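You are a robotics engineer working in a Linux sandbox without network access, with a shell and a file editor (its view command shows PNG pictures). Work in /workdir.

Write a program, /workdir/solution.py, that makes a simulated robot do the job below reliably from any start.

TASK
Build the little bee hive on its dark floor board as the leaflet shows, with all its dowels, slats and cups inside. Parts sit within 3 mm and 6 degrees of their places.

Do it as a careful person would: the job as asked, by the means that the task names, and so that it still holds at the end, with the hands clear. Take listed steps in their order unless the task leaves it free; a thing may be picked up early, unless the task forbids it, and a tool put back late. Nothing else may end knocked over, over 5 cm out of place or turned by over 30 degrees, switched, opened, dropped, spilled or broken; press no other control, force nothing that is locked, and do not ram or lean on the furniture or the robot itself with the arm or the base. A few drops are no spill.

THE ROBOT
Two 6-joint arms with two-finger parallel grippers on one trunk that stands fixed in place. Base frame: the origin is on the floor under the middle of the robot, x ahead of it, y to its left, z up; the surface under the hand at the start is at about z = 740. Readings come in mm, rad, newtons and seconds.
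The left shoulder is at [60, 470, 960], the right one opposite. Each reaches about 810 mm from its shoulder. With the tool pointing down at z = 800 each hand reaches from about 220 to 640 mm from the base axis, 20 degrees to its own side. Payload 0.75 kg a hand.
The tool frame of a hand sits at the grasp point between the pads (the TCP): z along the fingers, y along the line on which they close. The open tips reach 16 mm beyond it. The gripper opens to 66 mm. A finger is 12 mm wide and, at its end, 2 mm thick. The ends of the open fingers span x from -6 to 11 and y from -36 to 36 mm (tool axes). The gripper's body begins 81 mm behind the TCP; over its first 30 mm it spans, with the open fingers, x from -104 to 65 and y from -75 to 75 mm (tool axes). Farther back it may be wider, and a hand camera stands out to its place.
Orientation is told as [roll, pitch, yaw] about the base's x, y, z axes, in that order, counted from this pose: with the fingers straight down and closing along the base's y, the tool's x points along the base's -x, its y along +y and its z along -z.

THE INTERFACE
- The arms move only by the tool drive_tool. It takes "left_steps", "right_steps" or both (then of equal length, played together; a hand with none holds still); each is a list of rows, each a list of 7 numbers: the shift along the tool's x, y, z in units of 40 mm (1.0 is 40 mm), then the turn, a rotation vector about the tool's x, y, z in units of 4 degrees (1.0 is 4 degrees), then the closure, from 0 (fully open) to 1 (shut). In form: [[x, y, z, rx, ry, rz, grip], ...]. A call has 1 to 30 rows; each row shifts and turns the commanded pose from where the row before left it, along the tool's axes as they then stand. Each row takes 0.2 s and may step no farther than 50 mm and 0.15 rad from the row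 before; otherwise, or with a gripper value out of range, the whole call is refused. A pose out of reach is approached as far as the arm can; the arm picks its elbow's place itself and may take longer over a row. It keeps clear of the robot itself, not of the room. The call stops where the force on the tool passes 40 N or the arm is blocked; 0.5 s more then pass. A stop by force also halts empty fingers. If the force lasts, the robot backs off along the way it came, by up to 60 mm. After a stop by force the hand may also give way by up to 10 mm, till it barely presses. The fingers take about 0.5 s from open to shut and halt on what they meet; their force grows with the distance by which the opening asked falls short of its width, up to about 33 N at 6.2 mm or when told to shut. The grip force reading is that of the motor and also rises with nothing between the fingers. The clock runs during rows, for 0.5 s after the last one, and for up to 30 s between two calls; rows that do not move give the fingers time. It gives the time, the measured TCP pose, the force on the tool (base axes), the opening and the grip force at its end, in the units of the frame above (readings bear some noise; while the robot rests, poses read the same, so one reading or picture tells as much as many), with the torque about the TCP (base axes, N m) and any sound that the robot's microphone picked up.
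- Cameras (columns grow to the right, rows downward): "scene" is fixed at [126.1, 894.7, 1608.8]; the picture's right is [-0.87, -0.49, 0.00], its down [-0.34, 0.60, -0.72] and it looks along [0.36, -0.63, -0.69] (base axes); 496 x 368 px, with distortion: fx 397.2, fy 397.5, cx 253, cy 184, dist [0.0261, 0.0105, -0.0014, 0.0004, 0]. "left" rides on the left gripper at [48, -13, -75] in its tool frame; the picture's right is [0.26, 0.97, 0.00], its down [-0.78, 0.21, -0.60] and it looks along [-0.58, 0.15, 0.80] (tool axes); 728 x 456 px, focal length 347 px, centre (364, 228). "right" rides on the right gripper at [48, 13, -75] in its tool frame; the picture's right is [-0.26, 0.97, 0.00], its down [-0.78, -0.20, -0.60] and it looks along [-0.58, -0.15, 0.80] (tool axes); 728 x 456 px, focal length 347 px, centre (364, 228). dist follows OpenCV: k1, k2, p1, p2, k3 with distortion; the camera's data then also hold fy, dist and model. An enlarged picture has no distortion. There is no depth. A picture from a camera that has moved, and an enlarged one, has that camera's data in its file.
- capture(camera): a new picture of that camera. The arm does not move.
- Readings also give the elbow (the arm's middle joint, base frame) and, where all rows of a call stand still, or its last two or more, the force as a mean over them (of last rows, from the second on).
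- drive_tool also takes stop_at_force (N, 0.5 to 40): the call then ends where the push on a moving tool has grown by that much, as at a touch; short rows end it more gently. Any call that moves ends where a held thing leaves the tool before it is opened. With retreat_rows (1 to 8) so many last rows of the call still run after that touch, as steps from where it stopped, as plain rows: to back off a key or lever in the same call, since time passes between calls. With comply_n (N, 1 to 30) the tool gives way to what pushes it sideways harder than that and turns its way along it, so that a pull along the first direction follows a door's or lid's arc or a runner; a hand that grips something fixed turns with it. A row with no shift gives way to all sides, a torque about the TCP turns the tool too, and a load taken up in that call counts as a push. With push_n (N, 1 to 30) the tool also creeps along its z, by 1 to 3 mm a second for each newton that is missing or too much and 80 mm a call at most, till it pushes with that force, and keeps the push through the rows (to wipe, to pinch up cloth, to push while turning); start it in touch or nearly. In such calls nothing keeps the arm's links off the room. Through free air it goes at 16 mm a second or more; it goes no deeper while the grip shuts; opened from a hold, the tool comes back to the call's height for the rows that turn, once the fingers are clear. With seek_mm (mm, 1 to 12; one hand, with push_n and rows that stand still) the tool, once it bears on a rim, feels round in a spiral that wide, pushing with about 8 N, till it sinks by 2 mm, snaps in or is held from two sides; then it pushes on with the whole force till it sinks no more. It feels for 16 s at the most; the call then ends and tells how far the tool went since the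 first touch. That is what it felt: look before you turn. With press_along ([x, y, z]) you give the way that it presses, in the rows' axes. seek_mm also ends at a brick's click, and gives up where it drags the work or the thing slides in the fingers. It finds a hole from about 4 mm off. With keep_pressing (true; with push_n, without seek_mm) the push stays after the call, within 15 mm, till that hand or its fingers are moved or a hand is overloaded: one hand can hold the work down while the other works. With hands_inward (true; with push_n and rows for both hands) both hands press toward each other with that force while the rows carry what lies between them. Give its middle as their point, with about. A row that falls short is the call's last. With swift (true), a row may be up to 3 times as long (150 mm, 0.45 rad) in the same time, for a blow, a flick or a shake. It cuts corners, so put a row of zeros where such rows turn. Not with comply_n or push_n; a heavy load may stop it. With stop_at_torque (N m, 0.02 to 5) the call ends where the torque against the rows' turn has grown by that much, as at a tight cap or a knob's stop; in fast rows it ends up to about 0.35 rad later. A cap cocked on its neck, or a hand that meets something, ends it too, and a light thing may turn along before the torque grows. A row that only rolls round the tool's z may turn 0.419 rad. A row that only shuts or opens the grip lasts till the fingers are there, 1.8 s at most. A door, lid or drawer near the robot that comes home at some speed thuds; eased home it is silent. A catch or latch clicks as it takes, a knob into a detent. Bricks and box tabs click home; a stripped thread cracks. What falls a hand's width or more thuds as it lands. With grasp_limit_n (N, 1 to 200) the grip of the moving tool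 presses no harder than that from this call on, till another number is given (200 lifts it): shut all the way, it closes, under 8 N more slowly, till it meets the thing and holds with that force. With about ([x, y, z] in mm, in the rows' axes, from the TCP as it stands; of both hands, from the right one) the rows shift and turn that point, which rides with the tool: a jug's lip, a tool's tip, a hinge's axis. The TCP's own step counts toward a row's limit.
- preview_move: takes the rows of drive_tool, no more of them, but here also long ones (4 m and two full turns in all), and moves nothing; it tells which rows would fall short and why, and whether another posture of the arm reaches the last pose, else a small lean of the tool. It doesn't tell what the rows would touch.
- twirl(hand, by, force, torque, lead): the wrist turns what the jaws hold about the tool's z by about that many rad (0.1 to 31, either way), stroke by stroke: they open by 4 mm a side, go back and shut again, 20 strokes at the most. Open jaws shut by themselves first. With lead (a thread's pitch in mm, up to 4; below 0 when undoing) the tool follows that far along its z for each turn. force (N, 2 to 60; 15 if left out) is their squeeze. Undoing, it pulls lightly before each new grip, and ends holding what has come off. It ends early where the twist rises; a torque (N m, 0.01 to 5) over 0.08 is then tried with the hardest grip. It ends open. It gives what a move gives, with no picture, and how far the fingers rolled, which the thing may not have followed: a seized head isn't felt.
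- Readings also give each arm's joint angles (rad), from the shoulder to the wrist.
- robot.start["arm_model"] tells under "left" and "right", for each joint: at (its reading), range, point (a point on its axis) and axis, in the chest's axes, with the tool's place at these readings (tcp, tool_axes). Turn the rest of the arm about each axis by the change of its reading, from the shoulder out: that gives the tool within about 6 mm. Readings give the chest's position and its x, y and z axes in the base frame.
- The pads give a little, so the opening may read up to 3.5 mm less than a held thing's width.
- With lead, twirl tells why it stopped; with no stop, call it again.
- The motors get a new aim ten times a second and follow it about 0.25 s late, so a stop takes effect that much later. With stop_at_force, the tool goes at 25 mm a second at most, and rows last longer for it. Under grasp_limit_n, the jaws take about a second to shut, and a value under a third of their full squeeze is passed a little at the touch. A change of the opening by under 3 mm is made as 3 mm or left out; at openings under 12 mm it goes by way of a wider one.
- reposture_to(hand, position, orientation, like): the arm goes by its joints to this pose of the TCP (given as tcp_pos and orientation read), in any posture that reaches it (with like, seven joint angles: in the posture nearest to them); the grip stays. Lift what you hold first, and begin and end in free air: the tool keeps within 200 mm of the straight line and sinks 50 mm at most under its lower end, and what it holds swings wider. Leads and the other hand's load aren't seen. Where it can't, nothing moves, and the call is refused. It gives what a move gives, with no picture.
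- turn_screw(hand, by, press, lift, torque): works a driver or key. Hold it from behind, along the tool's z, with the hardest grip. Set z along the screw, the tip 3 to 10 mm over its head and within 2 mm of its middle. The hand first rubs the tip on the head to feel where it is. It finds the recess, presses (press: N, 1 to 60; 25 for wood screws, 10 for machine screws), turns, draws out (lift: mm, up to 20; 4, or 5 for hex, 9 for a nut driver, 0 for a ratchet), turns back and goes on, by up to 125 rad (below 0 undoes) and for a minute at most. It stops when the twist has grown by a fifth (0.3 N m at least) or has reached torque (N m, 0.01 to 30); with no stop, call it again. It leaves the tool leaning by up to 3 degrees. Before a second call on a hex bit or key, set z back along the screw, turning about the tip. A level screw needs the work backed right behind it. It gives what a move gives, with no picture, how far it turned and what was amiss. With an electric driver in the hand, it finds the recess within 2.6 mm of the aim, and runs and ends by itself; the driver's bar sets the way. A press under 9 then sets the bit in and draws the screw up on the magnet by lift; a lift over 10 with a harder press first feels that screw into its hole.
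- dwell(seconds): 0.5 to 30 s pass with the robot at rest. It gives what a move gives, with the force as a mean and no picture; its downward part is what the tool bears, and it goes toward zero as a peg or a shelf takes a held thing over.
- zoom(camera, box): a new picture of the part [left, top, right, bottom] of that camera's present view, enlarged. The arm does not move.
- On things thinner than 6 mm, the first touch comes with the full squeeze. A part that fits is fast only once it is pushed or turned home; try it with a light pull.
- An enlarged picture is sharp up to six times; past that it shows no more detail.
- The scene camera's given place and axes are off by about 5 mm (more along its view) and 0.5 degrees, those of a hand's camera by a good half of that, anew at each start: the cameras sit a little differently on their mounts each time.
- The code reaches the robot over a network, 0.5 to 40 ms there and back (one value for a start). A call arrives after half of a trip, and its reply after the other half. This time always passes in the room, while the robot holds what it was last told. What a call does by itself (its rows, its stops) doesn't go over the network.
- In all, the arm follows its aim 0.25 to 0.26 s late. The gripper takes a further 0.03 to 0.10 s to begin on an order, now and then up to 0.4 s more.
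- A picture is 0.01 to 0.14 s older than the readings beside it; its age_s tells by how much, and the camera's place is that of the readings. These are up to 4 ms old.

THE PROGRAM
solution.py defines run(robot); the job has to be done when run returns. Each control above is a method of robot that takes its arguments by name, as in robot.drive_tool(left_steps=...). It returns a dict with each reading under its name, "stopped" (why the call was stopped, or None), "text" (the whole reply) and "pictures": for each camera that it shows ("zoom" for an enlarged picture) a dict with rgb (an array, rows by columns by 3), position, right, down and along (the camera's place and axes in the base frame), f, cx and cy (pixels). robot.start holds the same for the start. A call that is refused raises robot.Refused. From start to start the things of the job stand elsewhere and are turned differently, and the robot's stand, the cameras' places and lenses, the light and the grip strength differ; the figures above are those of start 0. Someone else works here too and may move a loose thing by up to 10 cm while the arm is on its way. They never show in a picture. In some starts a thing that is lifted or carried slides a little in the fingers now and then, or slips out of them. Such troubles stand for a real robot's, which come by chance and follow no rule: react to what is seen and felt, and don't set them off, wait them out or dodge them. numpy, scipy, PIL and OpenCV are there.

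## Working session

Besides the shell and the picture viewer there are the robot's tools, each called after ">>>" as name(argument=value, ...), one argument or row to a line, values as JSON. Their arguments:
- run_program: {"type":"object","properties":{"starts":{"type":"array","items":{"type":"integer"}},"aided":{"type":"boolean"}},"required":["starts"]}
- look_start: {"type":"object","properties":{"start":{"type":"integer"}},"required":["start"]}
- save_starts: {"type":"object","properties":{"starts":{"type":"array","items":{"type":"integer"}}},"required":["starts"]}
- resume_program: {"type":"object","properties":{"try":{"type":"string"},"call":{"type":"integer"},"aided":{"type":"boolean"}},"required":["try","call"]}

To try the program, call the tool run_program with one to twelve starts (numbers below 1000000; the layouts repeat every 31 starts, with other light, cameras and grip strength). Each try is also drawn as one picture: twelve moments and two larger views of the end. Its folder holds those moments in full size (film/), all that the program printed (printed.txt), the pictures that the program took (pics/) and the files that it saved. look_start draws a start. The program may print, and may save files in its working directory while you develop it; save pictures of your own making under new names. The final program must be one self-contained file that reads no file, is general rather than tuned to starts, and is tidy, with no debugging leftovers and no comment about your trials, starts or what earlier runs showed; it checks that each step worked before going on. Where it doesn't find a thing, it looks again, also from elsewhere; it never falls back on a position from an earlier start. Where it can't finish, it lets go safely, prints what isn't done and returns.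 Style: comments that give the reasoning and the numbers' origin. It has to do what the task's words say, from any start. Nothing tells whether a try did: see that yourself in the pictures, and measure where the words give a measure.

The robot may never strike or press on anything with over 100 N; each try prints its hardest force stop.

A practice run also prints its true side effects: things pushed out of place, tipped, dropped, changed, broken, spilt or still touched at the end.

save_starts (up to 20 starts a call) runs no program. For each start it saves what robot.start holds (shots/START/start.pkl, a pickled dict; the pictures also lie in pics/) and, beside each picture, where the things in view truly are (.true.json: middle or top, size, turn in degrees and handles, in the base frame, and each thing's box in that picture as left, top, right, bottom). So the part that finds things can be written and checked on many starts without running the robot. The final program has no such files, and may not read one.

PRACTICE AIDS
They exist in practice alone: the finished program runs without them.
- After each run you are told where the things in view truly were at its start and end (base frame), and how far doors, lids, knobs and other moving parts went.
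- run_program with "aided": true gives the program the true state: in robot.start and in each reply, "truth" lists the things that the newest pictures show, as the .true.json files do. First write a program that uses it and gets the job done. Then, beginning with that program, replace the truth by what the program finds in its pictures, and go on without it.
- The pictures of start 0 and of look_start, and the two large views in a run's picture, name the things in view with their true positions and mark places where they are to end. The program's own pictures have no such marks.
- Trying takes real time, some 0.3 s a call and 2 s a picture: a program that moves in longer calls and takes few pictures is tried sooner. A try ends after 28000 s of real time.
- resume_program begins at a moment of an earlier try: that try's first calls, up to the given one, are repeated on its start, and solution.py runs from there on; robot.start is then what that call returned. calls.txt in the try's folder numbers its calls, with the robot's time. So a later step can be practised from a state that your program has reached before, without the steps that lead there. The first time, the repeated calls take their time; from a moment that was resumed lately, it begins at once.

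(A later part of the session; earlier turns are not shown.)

```bash
cd /workdir; cat src/d_vision.py; sed -n 1,117p src/a_base.py
```

```text
# ---------------------------------------------------------------------------------------------
# Seeing: the edges of the parts' shapes are fitted to the edges in pictures
# ---------------------------------------------------------------------------------------------

class View:
    """A picture without distortion.  Points are given in its camera's axes: right, down, along."""

    def __init__(self, picture, arm):
        self.rgb, self.f, self.arm, self.camera, self.q = picture["rgb"], picture["f"], arm, arm.camera, arm.q
        self.centre = np.array([picture["cx"], picture["cy"]]) - 0.5
        self.size = np.array(self.rgb.shape[1::-1])
        self.smooth = cv2.GaussianBlur(self.rgb.astype(np.float32), (0, 0), 0.8)
        self.robot = np.zeros(self.rgb.shape[:2], np.uint8)     # where the robot is in the way

    @property
    def T(self):
        """Where the camera was."""
        return self.arm.tool_at(self.q) @ self.camera.local

    def project(self, points):
        depth = np.maximum(points[..., 2], 1e-3)
        return points[..., :2] * (self.f / depth)[..., None] + self.centre, depth

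    def onto(self, uv, z):
        """Where the rays through pixels meet the level z, in the base frame."""
        T, xy = self.T, (np.asarray(uv, float) - self.centre) / self.f
        ray = np.concatenate([xy, np.ones(xy.shape[:-1] + (1,))], -1) @ T[:3, :3].T
        return T[:3, 3] + ray * ((z - T[2, 3]) / np.minimum(ray[..., 2], -1e-3))[..., None]

    def free(self, uv, border=3):
        """Which pixels lie in the picture and not behind the robot."""
        inside = ((uv > border) & (uv < self.size - 1 - border)).all(-1)
        ij = np.clip(uv, 0, self.size - 1).astype(int)
        return inside & (self.robot[ij[..., 1], ij[..., 0]] == 0)

    def colours(self, uv):
        flat = uv.reshape(-1, uv.shape[-2], 2).astype(np.float32)
        found = cv2.remap(self.smooth, flat, None, cv2.INTER_LINEAR, borderMode=cv2.BORDER_REPLICATE)
        return found.reshape(uv.shape[:-1] + (3,))

    def paint_robot(self, points, margin):
        """Marks the convex hull of these points, grown by so many pixels, as robot."""
        uv, depth = self.project(points)
        uv = uv[depth > 5]
        if len(uv) > 2:
            hull = cv2.convexHull(np.clip(uv, -2e4, 2e4).astype(np.int32))
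            cv2.fillConvexPoly(self.robot, hull, 1)
            cv2.polylines(self.robot, [hull], True, 1, int(np.clip(2 * margin, 1, 200)))


def contrast(a, b):
    """How much two colours differ, and how bright they are.  A change of hue counts more than one
    of brightness alone, which wood grain and shadows make too."""
    mean = (a + b) / 2 + 20
    step = b - a
    size2 = (mean * mean).sum(-1)
    bright2 = (step * mean).sum(-1) ** 2 / size2
    return np.sqrt(bright2 + 6 * np.maximum((step * step).sum(-1) - bright2, 0)), np.sqrt(size2)


class Edges:
    """The points of a part's edges that a view should show, some pixels apart.

    poses tells where this part and those that may hide it are, in the camera's axes.
    """

    def __init__(self, view, part, poses, step):
        self.view, self.part, T = view, part, poses[part]
        local, tangent, marks, small = part.shape.edges(inv(T)[:3, 3])
        points, tangent = apply(T, local), tangent @ T[:3, :3].T
        uv, depth = view.project(points)
        way = view.project(points + 0.1 * tangent)[0] - uv
        length = norm(way, axis=1) + 1e-9
        # Small features are sampled twice as closely as long edges.
        run = np.cumsum(np.minimum(10 * length * np.where(small, 2, 1) / step, 1))
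        keep = (np.diff(np.floor(run), prepend=0) > 0) & view.free(uv) & (depth > 20)
        keep = np.flatnonzero(keep & (length > 0.015 * view.f / depth))     # not seen end on
        for other, T in poses.items():
            if len(keep):
                back = inv(T)
                keep = keep[~other.shape.hides(apply(back, points[keep]), back[:3, 3])]
        self.local, self.uv, self.marks = local[keep], uv[keep], marks[keep]
        self.way = way[keep] / length[keep, None]
        self.normal = self.way[:, ::-1] * [1, -1]
        self.noise = np.hypot(0.6, 0.15 * view.f / depth[keep])     # blur, and 0.15 mm of rounding

    def search(self, reach):
        """Finds the four clearest steps of colour within reach pixels across each point."""
        offsets = np.arange(-reach - 4, reach + 5, dtype=float)
        across = self.uv[:, None] + offsets[:, None] * self.normal[:, None]
        profile = sum(self.view.colours(across + k * self.way[:, None]) for k in (-1.5, 0, 1.5)) / 3
        step, level = contrast(profile[:, :-2], profile[:, 2:])
        # A true edge is a sharp peak; grain and shadows are broad slopes.
        sharp = (step[:, 3:-3] - 0.7 * np.minimum(step[:, :-6], step[:, 6:])) / level[:, 3:-3]
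        left, mid, right = step[:, 2:-4], step[:, 3:-3], step[:, 4:-2]
        peak = (mid >= left) & (mid > right) & self.view.free(across[:, 4:-4], 1)
        fine = offsets[4:-4] + 0.5 * (right - left) / np.maximum(2 * mid - left - right, 1e-6)
        self.strength = sharp ** 2 / (sharp ** 2 + 0.05 ** 2) * (sharp > 0)
        clear = np.where(peak, self.strength + 0.3 * np.minimum(sharp, 1), 0)
        best = np.argsort(-clear, axis=1)[:, :4]
        self.clear = np.take_along_axis(clear, best, 1)
        self.found = np.where(self.clear > 0, np.take_along_axis(fine, best, 1), 0)

    def offset(self, T):
        """How far across its edge each point has moved if the part stands at T."""
        return ((self.view.project(apply(T, self.local))[0] - self.uv) * self.normal).sum(-1)

    def slope(self, T):
        """The change of the offsets for a twist of the part in its own axes."""
        uv, depth = self.view.project(apply(T, self.local))
        along = -((uv - self.view.centre) * self.normal).sum(1)
        per_mm = np.c_[self.normal * self.view.f, along] / depth[:, None] @ T[:3, :3]
        return np.c_[per_mm, np.cross(self.local, per_mm)]

    def hits(self):
        """For each point, from 0 to 1, how clearly an edge lies right there."""
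        near = np.exp(-0.5 * (self.found / (1.6 * self.noise[:, None])) ** 2)
        return (np.minimum(self.clear, 1) * near).max(1)


class Fit:
    """Finds the errors of the belief that put the parts' edges on those in a view.

    It works on z, the parts' twists against the camera in units of their joint uncertainty.
    The parts in others only hide things.  The belief changes only with accept().
    """

    SHAPE_DOUBT = spread(0.15, 0.1)     # what no picture gets beyond, however many edges it shows

    def __init__(self, view, parts, others=(), guesses=3000):
        self.view, self.parts, self.belief = view, list(parts), view.camera.belief
        self.others = [p for p in others if p not in self.parts]
        view.arm.suppose(view.q)
        A = np.vstack([self.belief.jacobian(p, view.camera, p.T) for p in self.parts])
        own = np.diag(np.tile(self.SHAPE_DOUBT ** 2, len(self.parts)))
        self.L = np.linalg.cholesky(A @ self.belief.P @ A.T + own)
        self.G, self.own = self.belief.P @ A.T @ inv(self.L).T, own @ inv(self.L).T
        self.z, self.H = np.zeros(len(A)), np.eye(len(A))
        self.look(14)
        if self.edges:
            wide = guesses and max(map(self.doubt, self.edges)) > 2.5
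            if wide:
                self.guess(guesses)
            self.refine(0.4 if wide else 1.0)
            self.refine(0.15)
            self.look(6)
        for e in self.edges:
            e.search(3)

    def poses(self, others=()):
        step = self.G @ self.z
        back = inv(self.view.camera.pose(step))
        poses = {p: back @ p.pose(step) for p in [*self.parts, *others]}
        for p, x in zip(self.parts, (self.own @ self.z).reshape(-1, 6)):
            poses[p] = poses[p] @ twist(x)
        return poses

    def look(self, step):
        self.seen = self.poses(self.others)
        self.edges = [e for e in (Edges(self.view, p, self.seen, step) for p in self.parts) if len(e.uv)]

    def jacobian(self, e, T):
        k = 6 * self.parts.index(e.part)
        return e.slope(T) @ self.L[k:k + 6]

    def doubt(self, e):
        """How many pixels the edges may be off before the fit."""
        return np.percentile(norm(self.jacobian(e, self.seen[e.part]), axis=1), 80)

    def refine(self, scale):
        self.look(6)
        widths = [np.clip(scale * self.doubt(e), 1.5, 12) for e in self.edges]
        for e, width in zip(self.edges, widths):
            e.search(int(2.5 * width + 1))
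        for cooling in (1, 1, 0.7, 0.5, 0.35, 0.2, 0.1, 0):
            self.H, g, poses = np.eye(len(self.z)), -self.z, self.poses()
            for e, width in zip(self.edges, widths):
                miss = e.found - e.offset(poses[e.part])[:, None]
                trust = e.clear * np.exp(-0.5 * (miss / np.hypot(cooling * width, 1.3 * e.noise)[:, None]) ** 2)
                trust /= trust.sum(1, keepdims=True) + 0.25
                J = self.jacobian(e, poses[e.part])
                worth = 0.25 / e.noise ** 2         # neighbouring points err alike: four count as one
                self.H += J.T @ (J * (worth * trust.sum(1))[:, None])
                g = g + J.T @ (worth * (trust * miss).sum(1))
            self.z = self.z + np.linalg.solve(self.H, g)

    def guess(self, count):
        """Starts from the best of many random poses, since edges may be mistaken for others."""
        reach = int(np.clip(3 * max(map(self.doubt, self.edges)), 6, 90))
        J = np.vstack([self.jacobian(e, self.seen[e.part]) for e in self.edges]).astype(np.float32)
        for e in self.edges:
            e.search(reach)
        strength = np.vstack([e.strength for e in self.edges]).astype(np.float32)
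        rng, rows = np.random.default_rng(0), np.arange(len(J))
        z = rng.normal(0, 1.2, (count, len(self.z)))
        shown = np.linalg.svd(J, full_matrices=False)
        shown = shown[2][shown[1] > 0.5 * np.sqrt(len(J))]      # the ways that move edges by 0.5 px
        for blur, jitter in ((reach / 12, 0.4), (reach / 20, 0.2), (reach / 40, 0.08), (0, 0)):
            blur, z = max(blur, 0.8), z @ shown.T @ shown
            soft = cv2.GaussianBlur(cv2.dilate(strength, np.ones((1, 1 + 2 * int(blur / 2)))), (0, 1), blur)
            soft -= soft.mean(1, keepdims=True)
            column = np.clip(z.astype(np.float32) @ J.T + reach + 0.5, 0, 2 * reach).astype(int)
            score = soft[rows, column].sum(1) - 0.0013 * len(J) * (z ** 2).sum(1)
            best = z[np.argsort(-score)[:count // 40]]
            z = np.repeat(best, 20, axis=0)
            z = np.vstack([best, z + rng.normal(0, jitter, z.shape)])
        self.z = best[0]

    def quality(self, part=None, marks=False):
        """The share of expected edge points that were found, and how many were expected."""
        hits = [e.hits()[e.marks | (not marks)] / e.part.shape.clarity for e in self.edges if part in (None, e.part)]
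        hits = np.concatenate(hits or [[]])
        return hits.sum() / max(len(hits), 1), len(hits)

    def accept(self):
        self.belief.correct(self.G @ self.z, self.G @ (np.eye(len(self.z)) - inv(self.H)) @ self.G.T)

"""Builds the little bee hive in the order of its leaflet.

The arms are soft and their readings are some degrees off, so everything is done by sight.  Every
picture is matched with the edges of the known parts; that corrects one joint estimate of the
arms' errors, the cameras' mounts and the parts' places.  A planner picks the hand and the grasp
for each part, and hands it on by way of the table where one grasp can't do both ends.

Units are mm, rad and N.  A pose is a 4 x 4 matrix, in the base frame unless said otherwise.
"""
import contextlib
import itertools
import time

import cv2
import numpy as np
from scipy.optimize import linprog
from scipy.spatial import ConvexHull
from scipy.spatial.transform import Rotation

cv2.setNumThreads(1)
inv, norm, rad = np.linalg.inv, np.linalg.norm, np.radians

TABLE = 740.0                       # height of the table, from the task
UP = np.array([0.0, 0.0, 1.0])
GRAVITY = -9.81 * UP
SIDE = {"left": -1, "right": 1}     # the left arm is the mirror image of the right one


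class Trouble(Exception):
    """A step didn't work; the text says how."""


class Impasse(Trouble):
    """Trouble that another try won't mend."""


# ---------------------------------------------------------------------------------------------
# Poses.  A twist is six numbers: a shift and a rotation vector.
# ---------------------------------------------------------------------------------------------

def rot(axis, angle):
    """Rotation about the x, y or z axis (0, 1, 2); the angle may be an array."""
    angle = np.asarray(angle, float)
    i, j = (axis + 1) % 3, (axis + 2) % 3
    R = np.zeros(angle.shape + (3, 3))
    R[..., axis, axis] = 1
    R[..., i, i] = R[..., j, j] = np.cos(angle)
    R[..., j, i] = np.sin(angle)
    R[..., i, j] = -R[..., j, i]
    return R


def pose(R=np.eye(3), p=(0, 0, 0)):
    R, p = np.asarray(R, float), np.asarray(p, float)
    T = np.zeros(np.broadcast_shapes(R.shape[:-2], p.shape[:-1]) + (4, 4))
    T[..., :3, :3], T[..., :3, 3], T[..., 3, 3] = R, p, 1
    return T


def shift(x=0.0, y=0.0, z=0.0):
    return pose(p=np.stack(np.broadcast_arrays(x, y, z), -1))


def turn(axis, angle):
    return pose(rot(axis, angle))


def upright(x, y, z, yaw=0.0):
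    return shift(x, y, z) @ turn(2, yaw)


def yaw_of(T):
    return np.arctan2(T[..., 1, 0] - T[..., 0, 1], T[..., 0, 0] + T[..., 1, 1])


def on_table(T):
    return upright(*T[:2, 3], TABLE, yaw_of(T))


def lean_of(T):
    return np.arccos(np.clip(T[..., 2, 2], -1, 1))


def apply(T, points):
    return np.asarray(points, float) @ np.swapaxes(T[..., :3, :3], -1, -2) + (
        T[:3, 3] if T.ndim == 2 else T[..., None, :3, 3])


def twist(x):
    x = np.asarray(x, float)
    return pose(cv2.Rodrigues(x[3:].copy())[0], x[:3])


def between(A, B):
    """The shift and the rotation vector, in base axes, that take pose A to pose B."""
    return np.r_[B[:3, 3] - A[:3, 3], Rotation.from_matrix(B[:3, :3] @ A[:3, :3].T).as_rotvec()]


def untwist(T):
    return between(np.eye(4), T)


def moved(T, x):
    """T shifted, and turned about its own origin, by the twist x in base axes."""
    return pose(twist(x)[:3, :3] @ T[:3, :3], T[:3, 3] + x[:3])


def adjoint(T):
    """Takes a small twist in the frame T to the same motion in the frame that T is given in."""
    R = T[:3, :3]
    return np.block([[R, np.cross(T[:3, 3], R, axis=0)], [np.zeros((3, 3)), R]])


def spread(shift_mm, turn_deg):
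    """Six standard deviations; each argument is one number or one for each of x, y, z."""
    return np.r_[np.broadcast_to(shift_mm, 3), rad(np.broadcast_to(turn_deg, 3))].astype(float)
```

```bash
cd /workdir; for s in 345 336 341; do echo == $s; grep -n "DROPPED\|FOUND\|TROUBLE\|LEG\| gap " runs/047_start$s/log.txt | awk '/DROPPED/{c=0} {c++; if(c<9) print}' | cut -c1-230 | tail -12; done; for s in 334 335 336 337 338 339 340 341 342 343 344 345; do echo $s $(ls runs/047_start$s/ck | wc -l) $(ls runs/047_start$s/ck | grep -v '^v' | tr '\n' ' '); done
```

```text
== 345
205:157  gap 19.6 [-0.3 -0.4 -0.8  0.2 -0.5  0.3]
234:177 LEG plate right True tilt -10 [ 370.9 -105.4  740.0] [473.7 -28.0 790.8]
241:186  gap 4.0 [-0.7 -1.5 -1.3  0.0  0.3 -0.3]
269:208 LEG slat right False tilt 10 [ 426.8 -200.3  751.9] [343.5 -33.1 740.0]
400:330 DROPPED slat row 13 [ 497.6 -177.9  857.7] gap 0.0 [([546.0, 4.0, 825.0], -90.0, 0), ([447.0, -190.0, 763.0], 90.0, 96), ([546.0, -33.0, 825.0], 90.0, 0)]
402:330 TROUBLE let fall
413:338 FOUND slat [-42.5 -17.8 -45.2 -33.8 -38.4 149.1] [ 455.1 -195.7  749.9] lean 16.8
414:338 LEG slat right False tilt -0 [ 455.1 -195.7  749.9] [ 439.1 -483.9  740.0]
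424:351  gap 6.8 [-1.2 -3.3 -0.8 -0.4  0.3 -0.1]
425:351 TROUBLE the fingers missed the slat
430:360 LEG slat right True tilt -20 [ 451.9 -198.0  753.7] [554.8 -65.0 821.1]
436:367  gap 6.8 [ 2.2  1.1 -0.8  0.4  0.5  0.3]
== 336
166:119 LEG nest left True tilt 10 [554.6 348.6 739.9] [491.4 115.7 769.9]
172:121 TROUBLE something isn't where it was
186:127 FOUND nest [ 36.6 -29.4   0.1  -0.1   0.1   1.6] [591.1 319.2 740.0] lean 0.0
187:127 LEG nest left True tilt 20 [591.1 319.2 740.0] [491.5 115.7 769.9]
300:224 DROPPED slat row 3 [ 368.7 -119.0  862.2] gap 0.0 [([335.0, -117.0, 756.0], -88.0, 0), ([363.0, -133.0, 756.0], -88.0, 0)]
302:224 TROUBLE let fall
305:229 LEG slat right False tilt 10 [ 368.7 -119.0  759.9] [295.7  -9.3 740.0]
309:231 TROUBLE something isn't where it was
312:234 LEG slat right False tilt -0 [ 368.7 -119.0  759.9] [295.7  -9.3 740.0]
316:236 TROUBLE something isn't where it was
319:239 LEG slat right False tilt 20 [ 368.7 -119.0  759.9] [319.6  -9.3 740.0]
323:241 TROUBLE something isn't where it was
== 341
175:129 LEG nest left True tilt 10 [575.6 355.8 739.9] [508.5 117.4 770.1]
181:136  gap 19.8 [-0.8  1.3 -1.1  0.1  0.2 -0.0]
210:156 LEG plate left True tilt -0 [359.0 451.8 740.0] [426.1 117.3 791.2]
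216:163  gap 3.9 [-0.1  0.0  0.2 -0.1  0.0 -0.1]
376:304 DROPPED dowel row 5 [456.6 245.8 852.0] gap 0.0 [([282.0, 331.0, 755.0], 144.0, 0), ([328.0, 192.0, 755.0], 146.0, 0), ([427.0, 260.0, 745.0], -174.0, 90)]
378:304 TROUBLE let fall
397:312 FOUND dowel [ -19.4   -2.9    5.0 -111.6   49.0   72.9] [437.3 243.0 745.0] lean 90.0
416:318 FOUND dowel [ -1.8  29.8   0.2  -0.0   0.0 179.4] [435.5 272.8 745.1] lean 90.0
417:318 LEG dowel left Righting cost 13 lean 90 > 90 tilts [ 0.0 -0.0] [437.7 242.9 745.1] [462.5 260.4 745.0]
423:325  gap 8.6 [-0.4  1.4 -2.2  0.0  0.5  0.6]
448:341 FOUND dowel [  1.1  29.2  -0.0   0.0   0.1 179.5] [463.1 290.1 745.0] lean 89.9
449:341 LEG dowel left Righting cost 5 lean 90 > 0 tilts [-40.1  50.0] [461.6 260.1 745.0] [439.1 275.4 740.0]
334 4
335 6
336 15
337 10
338 3
339 2
340 6
341 4
342 5
343 8
344 28
345 2
```

```bash
cd /workdir; sed -n 356,392p runs/047_start344/log.txt | cut -c1-200; echo; sed -n '/DROPPED slat/,$p' runs/047_start336/log.txt | head -90 | cut -c1-200
```

```text
290 DROPPED slat row 13 [545.0 -19.1 845.4] gap 0.0 [([549.0, 19.0, 825.0], -90.0, 0), ([549.0, 55.0, 825.0], 90.0, 0), ([530.0, -28.0, 809.0], -90.0, 31)]
290 CHECKPOINT dropped t=419 cpu=40
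290 TROUBLE let fall
295 travel right 15 [ 1.4 -1.9 -2.2 -0.4  0.0 -0.4]
296   see search ne87/383 br90/137 ho90/148 fl93/114 tr95/16 sl79/60 sl98/58 sl14/87 re86/176 pl69/70 cu76/7
298 travel right 10 [-2.2  2.5  1.5 -0.2  0.3  0.1]
299   see search ne88/191 li105/220 ho87/269 fl99/18 sl98/60 sl85/41 sl32/66 cu89/30
299 score 0.4
299 confirm slat [456.0 192.0 755.0] [460.0 190.0 755.0] lean 28 yaw -90 0.84 0
299 confirm slat [456.0 202.0 755.0] [463.0 194.0 754.0] lean 28 yaw -90 0.84 -1
299 confirm slat [456.0 182.0 755.0] [463.0 182.0 755.0] lean 28 yaw -90 0.91 0
299 confirm slat [457.0 212.0 755.0] [463.0 202.0 754.0] lean 28 yaw -90 0.76 -4
299 confirm slat [455.0 172.0 755.0] [463.0 172.0 755.0] lean 28 yaw -90 0.9 0
299 FOUND slat [-81.9 201.3 -75.0  22.0  22.1  87.3] [463.1 182.1 755.5] lean 28.2
299 LEG slat left True tilt 35 [463.1 182.1 755.5] [543.6 -20.4 821.4]
300 travel right 22 [-1.2  1.2 -0.4  0.3 -0.1  0.1]
301 travel left 20 [-1.4 -1.0 -0.2 -0.1 -0.1 -0.2]
302   see take_hold ne58/200 fl87/27 tr95/152 sl75/53 sl60/50 sl78/93
304  near [ 1.7  0.9  0.2 -0.0  0.2  0.2]
306   see take_hold ne70/85 fl86/37 tr95/197 sl37/114
306  down [ 0.8  1.4 -0.0 -0.0 -0.1 -0.1] [0.7 0.5 1.5]
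307  gap 0.0 [ 0.0  1.4 -1.6  0.1  0.0  0.2]
307 TROUBLE the fingers missed the slat
312 travel left 11 [ 2.8 -1.8  4.8 -0.7 -0.3 -0.1]
313   see search ne84/395 ho88/170 fl84/95 tr95/107 sl91/74 sl85/64 sl36/72 re91/70 pl72/75
315 travel left 8 [-2.3 -1.6 -0.0 -0.4  0.3 -0.3]
316   see search ne82/443 br92/246 ho88/36 fl95/80 tr88/287 sl86/48 sl74/38 sl30/75 pl75/103 do98/12
316 score 0.9
316 confirm slat [545.0  52.0 830.0] [542.0  51.0 824.0] lean 3 yaw -1 0.81 16
316 confirm slat [535.0  52.0 830.0] [542.0  51.0 824.0] lean 2 yaw -1 0.81 15
316 confirm slat [555.0  51.0 830.0] [542.0  53.0 826.0] lean 2 yaw 0 0.76 9
316 confirm slat [525.0  52.0 830.0] [533.0  53.0 828.0] lean 3 yaw -1 0.71 12
316 confirm slat [565.0  51.0 830.0] [554.0  52.0 825.0] lean 2 yaw -1 0.7 1
316 FOUND slat [  78.6 -130.8   70.0   19.7  -18.5   87.7] [541.9  51.3 823.9] lean 2.6
316 LEG slat left True tilt 35 [541.9  51.3 823.9] [543.7 -20.5 821.4]
317 travel left 10 [ 0.0  0.5 -0.7  0.3  0.0 -0.0]
318   see take_hold ne88/305 br97/29 ho82/72 sl89/73 sl99/85 sl95/97

224 DROPPED slat row 3 [ 368.7 -119.0  862.2] gap 0.0 [([335.0, -117.0, 756.0], -88.0, 0), ([363.0, -133.0, 756.0], -88.0, 0)]
224 CHECKPOINT dropped t=316 cpu=45
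224 TROUBLE let fall
228 travel right 14 [-1.0  1.6  1.4  0.3  0.1  0.3]
229   see search ne85/260 ho92/287 fl81/94 sl68/117 sl99/95 sl86/51 re80/114 pl78/54 do79/30 do82/28 do79/27
229 LEG slat right False tilt 10 [ 368.7 -119.0  759.9] [295.7  -9.3 740.0]
230 travel right 14 [-0.9 -2.5 -4.7 -0.9  0.3  0.2]
231   see take_hold ho91/131 fl89/48 sl47/125 sl98/51 re76/146 cu90/102
231   refit slat 48/126
231 TROUBLE something isn't where it was
233 travel right 7 [ 0.1 -0.9 -0.5 -0.1 -0.1 -0.2]
234   see search ne80/188 li100/74 ho92/262 fl89/110 sl65/80 sl98/50 re84/68 pl82/79 cu81/50 cu78/54
234 LEG slat right False tilt -0 [ 368.7 -119.0  759.9] [295.7  -9.3 740.0]
235 travel right 7 [ 0.8  0.2 -1.1 -0.2  0.2 -0.2]
236   see take_hold ho94/153 fl82/51 sl45/134 sl95/53 re80/140 cu92/103
236   refit slat 45/138
236 TROUBLE something isn't where it was
238 travel right 7 [-1.1  0.6  0.8  0.1 -0.1 -0.1]
239   see search ne80/198 li104/69 ho92/262 fl88/116 sl65/80 sl97/47 re84/67 pl86/82 cu82/50 cu79/54
239 LEG slat right False tilt 20 [ 368.7 -119.0  759.9] [319.6  -9.3 740.0]
240 travel right 8 [-1.7  0.6  0.1 -0.2  0.2  0.3]
241   see take_hold ne85/10 ho88/114 fl93/76 sl38/111 sl91/43 re71/152 cu85/75
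241   refit slat 44/108
241 TROUBLE something isn't where it was
243 travel right 8 [ 0.3 -1.4  0.5 -0.2 -0.2  0.0]
244   see search ne80/196 li101/70 ho92/263 fl88/113 sl65/80 sl98/47 re85/68 pl87/79 cu79/50 cu78/54
244 LEG slat right False tilt -0 [ 368.7 -119.0  759.9] [295.7  -9.3 740.0]
245 travel right 7 [ 0.1 -0.4 -0.3 -0.3 -0.1 -0.3]
246   see take_hold ho94/153 fl84/51 sl44/132 sl95/53 re80/140 cu92/103
246   refit slat 45/136
246 TROUBLE something isn't where it was
248 travel right 7 [-0.5 -0.0  0.5 -0.0 -0.1  0.0]
249   see search ne81/200 li104/69 ho92/263 fl87/113 sl66/80 sl97/43 re84/68 pl86/81 cu81/50 cu80/54
249 LEG slat right False tilt 35 [ 368.7 -119.0  759.9] [343.5  -9.3 740.0]
250 travel right 10 [-0.9  0.2 -0.5  0.1  0.1  0.2]
251   see take_hold ne98/26 li110/91 ho91/121 fl97/70 sl36/95 sl88/23 re71/119 cu89/56
251   refit slat 44/87
251 TROUBLE something isn't where it was
253 travel right 10 [ 1.0 -2.0  0.1 -0.0 -0.0 -0.3]
254   see search ne82/196 li101/78 ho92/263 fl84/110 sl64/79 sl98/45 re85/67 pl87/79 cu78/50 cu77/54
254 LEG slat right False tilt 28 [ 368.7 -119.0  759.9] [343.5  -9.3 740.0]
255 travel right 8 [ 0.2  0.1  0.7 -0.1 -0.0 -0.2]
256   see take_hold ne94/23 li114/20 ho91/104 fl94/86 sl41/108 sl94/46 re76/140 cu90/99
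256   refit slat 49/103
256 TROUBLE something isn't where it was
258 travel right 8 [ 1.0  0.1  0.2 -0.1 -0.0 -0.2]
259   see search ne81/204 li104/72 ho92/263 fl83/114 sl64/79 sl97/40 re85/69 pl87/80 cu83/50 cu80/54
259 LEG slat right False tilt 20 [ 368.7 -119.0  759.9] [343.5  -9.3 740.0]
260 travel right 8 [0.2 0.8 0.5 0.0 0.0 0.0]
261   see take_hold ne64/10 ho90/113 fl93/71 sl46/120 sl93/53 re76/137 cu89/98
261   refit slat 53/116
261 TROUBLE something isn't where it was
263 travel right 8 [ 2.1 -0.0  0.9  0.2  0.1 -0.2]
264   see search ne83/213 li107/69 ho92/263 fl82/113 sl64/79 sl97/40 re85/68 pl83/83 cu81/50 cu80/54
264 LEG slat right False tilt -10 [ 368.7 -119.0  759.9] [295.7  -9.3 740.0]
265 travel right 7 [ 1.3 -1.0  0.0  0.1  0.1  0.1]
266   see take_hold ho93/111 fl83/41 sl48/142 sl98/55 re74/138 cu90/107
266   refit slat 48/149
266 TROUBLE something isn't where it was
268 travel right 7 [-0.3  0.4  1.1  0.2 -0.2  0.0]
269   see search ne81/217 li105/67 ho92/262 fl90/118 sl64/78 sl97/42 re84/68 pl85/85 cu80/50 cu79/54
269 LEG slat right False tilt -0 [ 368.7 -119.0  759.9] [295.7  -9.3 740.0]
270 travel right 7 [ 0.4  1.1 -1.0 -0.0  0.3 -0.1]
271   see take_hold ho93/154 fl85/54 sl42/133 sl97/44 re81/138 cu93/97
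271   refit slat 44/137
271 TROUBLE something isn't where it was
273 travel right 7 [-0.2 -0.3  0.2 -0.0  0.1  0.2]
274   see search ne81/204 li104/69 ho93/263 fl84/115 sl66/80 sl98/41 re85/68 pl86/83 cu80/50 cu81/54
274 LEG slat right False tilt -0 [ 368.7 -119.0  759.9] [295.7  -9.3 740.0]
275 travel right 7 [-0.6 -0.7  0.3  0.0 -0.0  0.3]
276   see take_hold ho90/144 fl85/45 sl51/147 sl97/56 re82/124 cu91/99
276   refit slat 55/148
276 TROUBLE something isn't where it was
278 travel right 7 [-0.2 -0.0 -0.1 -0.2 -0.3 -0.0]
279   see search ne81/200 li102/71 ho92/262 fl89/112 sl64/79 sl97/41 re84/67 pl84/80 cu82/50 cu80/54
279 LEG slat right False tilt 20 [ 368.7 -119.0  759.9] [343.5  -9.3 740.0]
280 travel right 8 [ 0.5 -0.1  0.4 -0.1  0.4  0.0]
281   see take_hold ho90/113 fl93/64 sl50/130 sl97/54 re78/128 cu88/90
281   refit slat 56/121
283  near [ 0.9 -0.4 -0.8  0.1 -0.2 -0.3]
285   see take_hold ho89/119 sl46/163 sl66/62 re72/116 cu94/29
285  down [ 0.8  0.6 -0.9  0.1 -0.3  0.0] [ 0.9 -0.8  1.8]
286  gap 0.0 [ 0.8  0.3 -1.0 -0.0 -0.3  0.1]
286 TROUBLE the fingers missed the slat
292 travel right 9 [ 0.1 -0.5 -0.5 -0.1 -0.2 -0.2]
293   see search ne80/185 li101/68 ho93/257 fl91/114 sl67/79 sl95/37 re79/67 pl86/83 cu78/49 cu79/53
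293 LEG slat right False tilt 20 [ 358.4 -119.3  759.5] [343.5  -9.3 740.0]
294 travel right 8 [0.9 0.8 0.1 0.1 0.2 0.0]
295   see take_hold ne83/7 ho90/115 fl93/66 sl51/118 sl73/29 re79/130 cu87/93
295   refit slat 54/120
```

```bash
cd /workdir; sed -n '/DROPPED dowel/,$p' runs/047_start341/log.txt | grep -v "confirm\|travel" | head -90 | cut -c1-200
```

```text
304 DROPPED dowel row 5 [456.6 245.8 852.0] gap 0.0 [([282.0, 331.0, 755.0], 144.0, 0), ([328.0, 192.0, 755.0], 146.0, 0), ([427.0, 260.0, 745.0], -174.0, 90)]
304 CHECKPOINT dropped t=431 cpu=43
304 TROUBLE let fall
309   see search ne89/412 ho92/200 fl76/117 tr88/31 sl98/66 sl81/71 sl60/73 re87/67 pl73/62 do71/32 do10/39
312   see search ne89/271 fl86/99 tr92/184 sl97/56 sl96/60 sl85/69 pl72/18 do95/21 do16/46
312 score 1.4
312 FOUND dowel [ -19.4   -2.9    5.0 -111.6   49.0   72.9] [437.3 243.0 745.0] lean 90.0
315   see examine ne98/43 fl81/42 tr93/318
318   see examine ne94/48 br97/34 fl99/48 tr91/366 bu98/63
318 score 0.7
318 FOUND dowel [ -1.8  29.8   0.2  -0.0   0.0 179.4] [435.5 272.8 745.1] lean 90.0
318 LEG dowel left Righting cost 13 lean 90 > 90 tilts [ 0.0 -0.0] [437.7 242.9 745.1] [462.5 260.4 745.0]
320   see take_hold ne92/187 fl88/26 tr86/149 sl87/22 sl82/45 pl94/25 do79/104
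322  near [ 1.5 -0.1 -1.8 -0.1 -0.1  0.2]
324   see take_hold ne95/47 fl84/39 tr77/107 do84/128
324  down [-0.7  1.6 -2.1  0.3  0.5  0.3] [-0.8 -0.5  1.6]
325  gap 8.6 [-0.4  1.4 -2.2  0.0  0.5  0.6]
327   see pick fl62/8 tr71/161 do89/96 do72/63
327    slid [ 0.2 -0.1 -0.3  0.0  0.4 -0.2]
329   see set_down ne100/7 fl92/10 tr86/151 do90/34 do80/60
329    slid [ 0.0 -0.0 -0.1  0.0  0.3 -0.0]
331  set [-0.5  0.4  0.6 -0.2  0.1 -0.1] [ 0.6 -0.4  7.3]
338   see examine ne97/183 fl88/115 sl77/19
341   see examine ne97/120 fl88/169 tr98/55 sl87/17 sl84/39 sl84/67 do91/79
341 score 1.4
341 FOUND dowel [  1.1  29.2  -0.0   0.0   0.1 179.5] [463.1 290.1 745.0] lean 89.9
341 LEG dowel left Righting cost 5 lean 90 > 0 tilts [-40.1  50.0] [461.6 260.1 745.0] [439.1 275.4 740.0]
344   see take_hold fl96/76 tr95/154 do87/80 do60/98
346  near [ 0.3 -1.9 -0.6 -0.0  0.1 -0.3]
348   see take_hold fl96/54 tr91/172 do74/28 do5/137
348  down [ 0.1 -2.3  0.7 -0.2  0.0 -0.2] [-3.0 -0.9  2.3]
348 TROUBLE the dowel isn't between the fingers
352   see search ne94/169 br88/61 fl70/46 tr79/191 sl91/21 sl90/40 sl80/60 bu106/36 do11/51
355   see search ne95/119 br95/104 ho73/22 fl83/51 tr85/246 sl84/25 bu103/18 do10/48 do88/18
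355 score 1.4
355 FOUND dowel [ 48.2 -33.0  -0.1   0.3  -0.3 -86.0] [509.9 227.3 744.9] lean 89.9
358   see examine ne94/73 fl78/70
361   see examine ne89/115 ho80/20 fl88/128
361 score 1.7
361 FOUND dowel [ 0.3  1.2  0.2 -0.0  0.2 -2.6] [510.2 228.5 745.2] lean 90.1
361 LEG dowel left True tilt 10 [336.6 190.7 740.0] [461.5  49.0 816.9]
363   see take_hold ne92/85 fl93/105 tr93/240 do70/60 do85/26 do88/58
365  near [ 0.1  1.3 -1.1 -0.0  0.1  0.2]
367   see take_hold ne92/28 fl90/67 tr95/113 do72/104 do97/11
367  down [ 0.2  1.1 -0.7 -0.0 -0.0 -0.3] [ 0.1 -0.5  1.3]
368  gap 8.6 [-0.4  1.6 -1.4  0.2 -0.1 -0.1]
370   see pick ne99/11 fl88/58 tr93/193 do81/62 do96/17
370    slid [ 0.1 -0.1 -0.5 -0.1  0.8  0.0]
370 CHECKPOINT picked t=534 cpu=53
372   see run ne91/269 ho86/80 fl86/24 sl92/116 sl89/107 sl75/65 re85/105 cu77/47 do83/63
372    slid [ 0.2 -0.1 -0.4  0.1  0.2 -0.0]
372  ways [30.0]
375   see attempt ne83/246 ho85/68 fl86/6 sl99/74 sl86/120 sl76/51 re85/112 cu79/62 do85/64
375    slid [ 0.2 -0.0 -0.3 -0.0  0.1 -0.0]
375  rim [1.6 0.9 1.9 0.3 0.0 0.2] F [-0.5  0.8  3.4] h 14.2
376  rim [-0.3  0.1 -0.1  0.1 -0.0 -0.0] F [ 0.1 -0.4  2.8] h 12.2
377    move [-0.3  0.2  8.7  0.1 -0.1 -0.0] F [-0.1 -0.3  1.2] h 8.7
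377  swept [-0.3  0.2  8.7  0.1 -0.1 -0.0] F [-0.1 -0.3  1.2] h 8.7
378  in [-1.6  1.1  6.8  0.4  0.3 -0.1] F [-1.4  2.7  1.2] h 6.9
380   see attempt ne89/212 ho86/51 fl96/10 sl98/66 sl82/129 re86/115 cu77/57 do84/36
380    slid [-0.1 -0.0 -0.1 -0.0  0.2  0.0]
380  home [-0.4 -0.2  0.4  0.6  0.2  0.0] F [ 1.1 -0.7  6.4] h 0.5
386   see check ne84/407 br80/155 ho89/113 fl97/35 sl82/61 sl82/71 sl86/74 pl89/74
386   refit dowel 76/65
386  as left 0.76 [ 0.2  0.3  1.9 -0.6  2.1  0.0] F [ 0.8 -1.9  1.6] h 2.1
386   refit dowel 71/62
386  as seated 0.71 support 13 [ 0.9  0.7  0.8 -1.0  1.9  0.0] F [ 0.8 -1.9  1.6] h 0.9
386 CHECKPOINT step 7 t=555 cpu=53
386 LEG dowel left True tilt 20 [292.1 329.9 740.0] [462.7 189.0 816.9]
389   see take_hold tr76/108 do79/79
391  near [ 0.9 -0.0 -0.0  0.0  0.1 -0.1]
393   see take_hold tr97/94 do88/116
393  down [-0.1  0.2  0.3 -0.2  0.3  0.1] [0.7 0.2 1.4]
394  gap 8.6 [ 0.3  0.4 -0.4 -0.2  0.1  0.2]
396   see pick tr89/94 re91/11 do88/77
396    slid [-0.2 -0.1 -0.3  0.0  0.0 -0.0]
396 CHECKPOINT picked t=572 cpu=54
398   see run ne91/387 ho77/18 fl80/110 sl82/15 sl85/45 sl79/45 re84/70 pl82/116 cu74/43 do91/76 do85/77
398    slid [ 0.3 -0.1 -0.4 -0.1  0.1  0.0]
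398  ways [30.0]
401   see attempt ne89/386 ho83/18 fl82/130 sl84/23 sl82/36 re83/59 pl78/150 cu78/28 do91/78 do77/77
401    slid [ 0.2 -0.1 -0.4 -0.0 -0.1 -0.0]
401  rim [-1.6 -1.4  1.4 -0.1 -0.2  0.0] F [-1.8  0.3  4.3] h 13.7
402  rim [-1.0  0.2 -1.5  0.2  0.2  0.0] F [-0.1 -0.3  1.2] h 10.8
403    move [-0.1  0.1  7.9  0.2  0.2  0.0] F [0.4 0.3 1.7] h 7.9
403  swept [-0.1  0.1  7.9  0.2  0.2  0.0] F [0.4 0.3 1.7] h 7.9
404  in [-1.5  0.9  6.9  0.3  0.3 -0.0] F [ 4.2 -3.4 -1.2] h 6.9
406   see attempt ne87/372 ho82/16 fl81/130 sl83/10 sl73/28 re83/50 pl81/158 cu90/19 do94/79 do84/37
406    slid [ 0.0 -0.0 -0.0 -0.0 -0.4  0.0]
406  home [-0.7  0.9 -0.2  0.0 -0.1 -0.3] F [-0.4 -0.7  3.8] h -0.2
```

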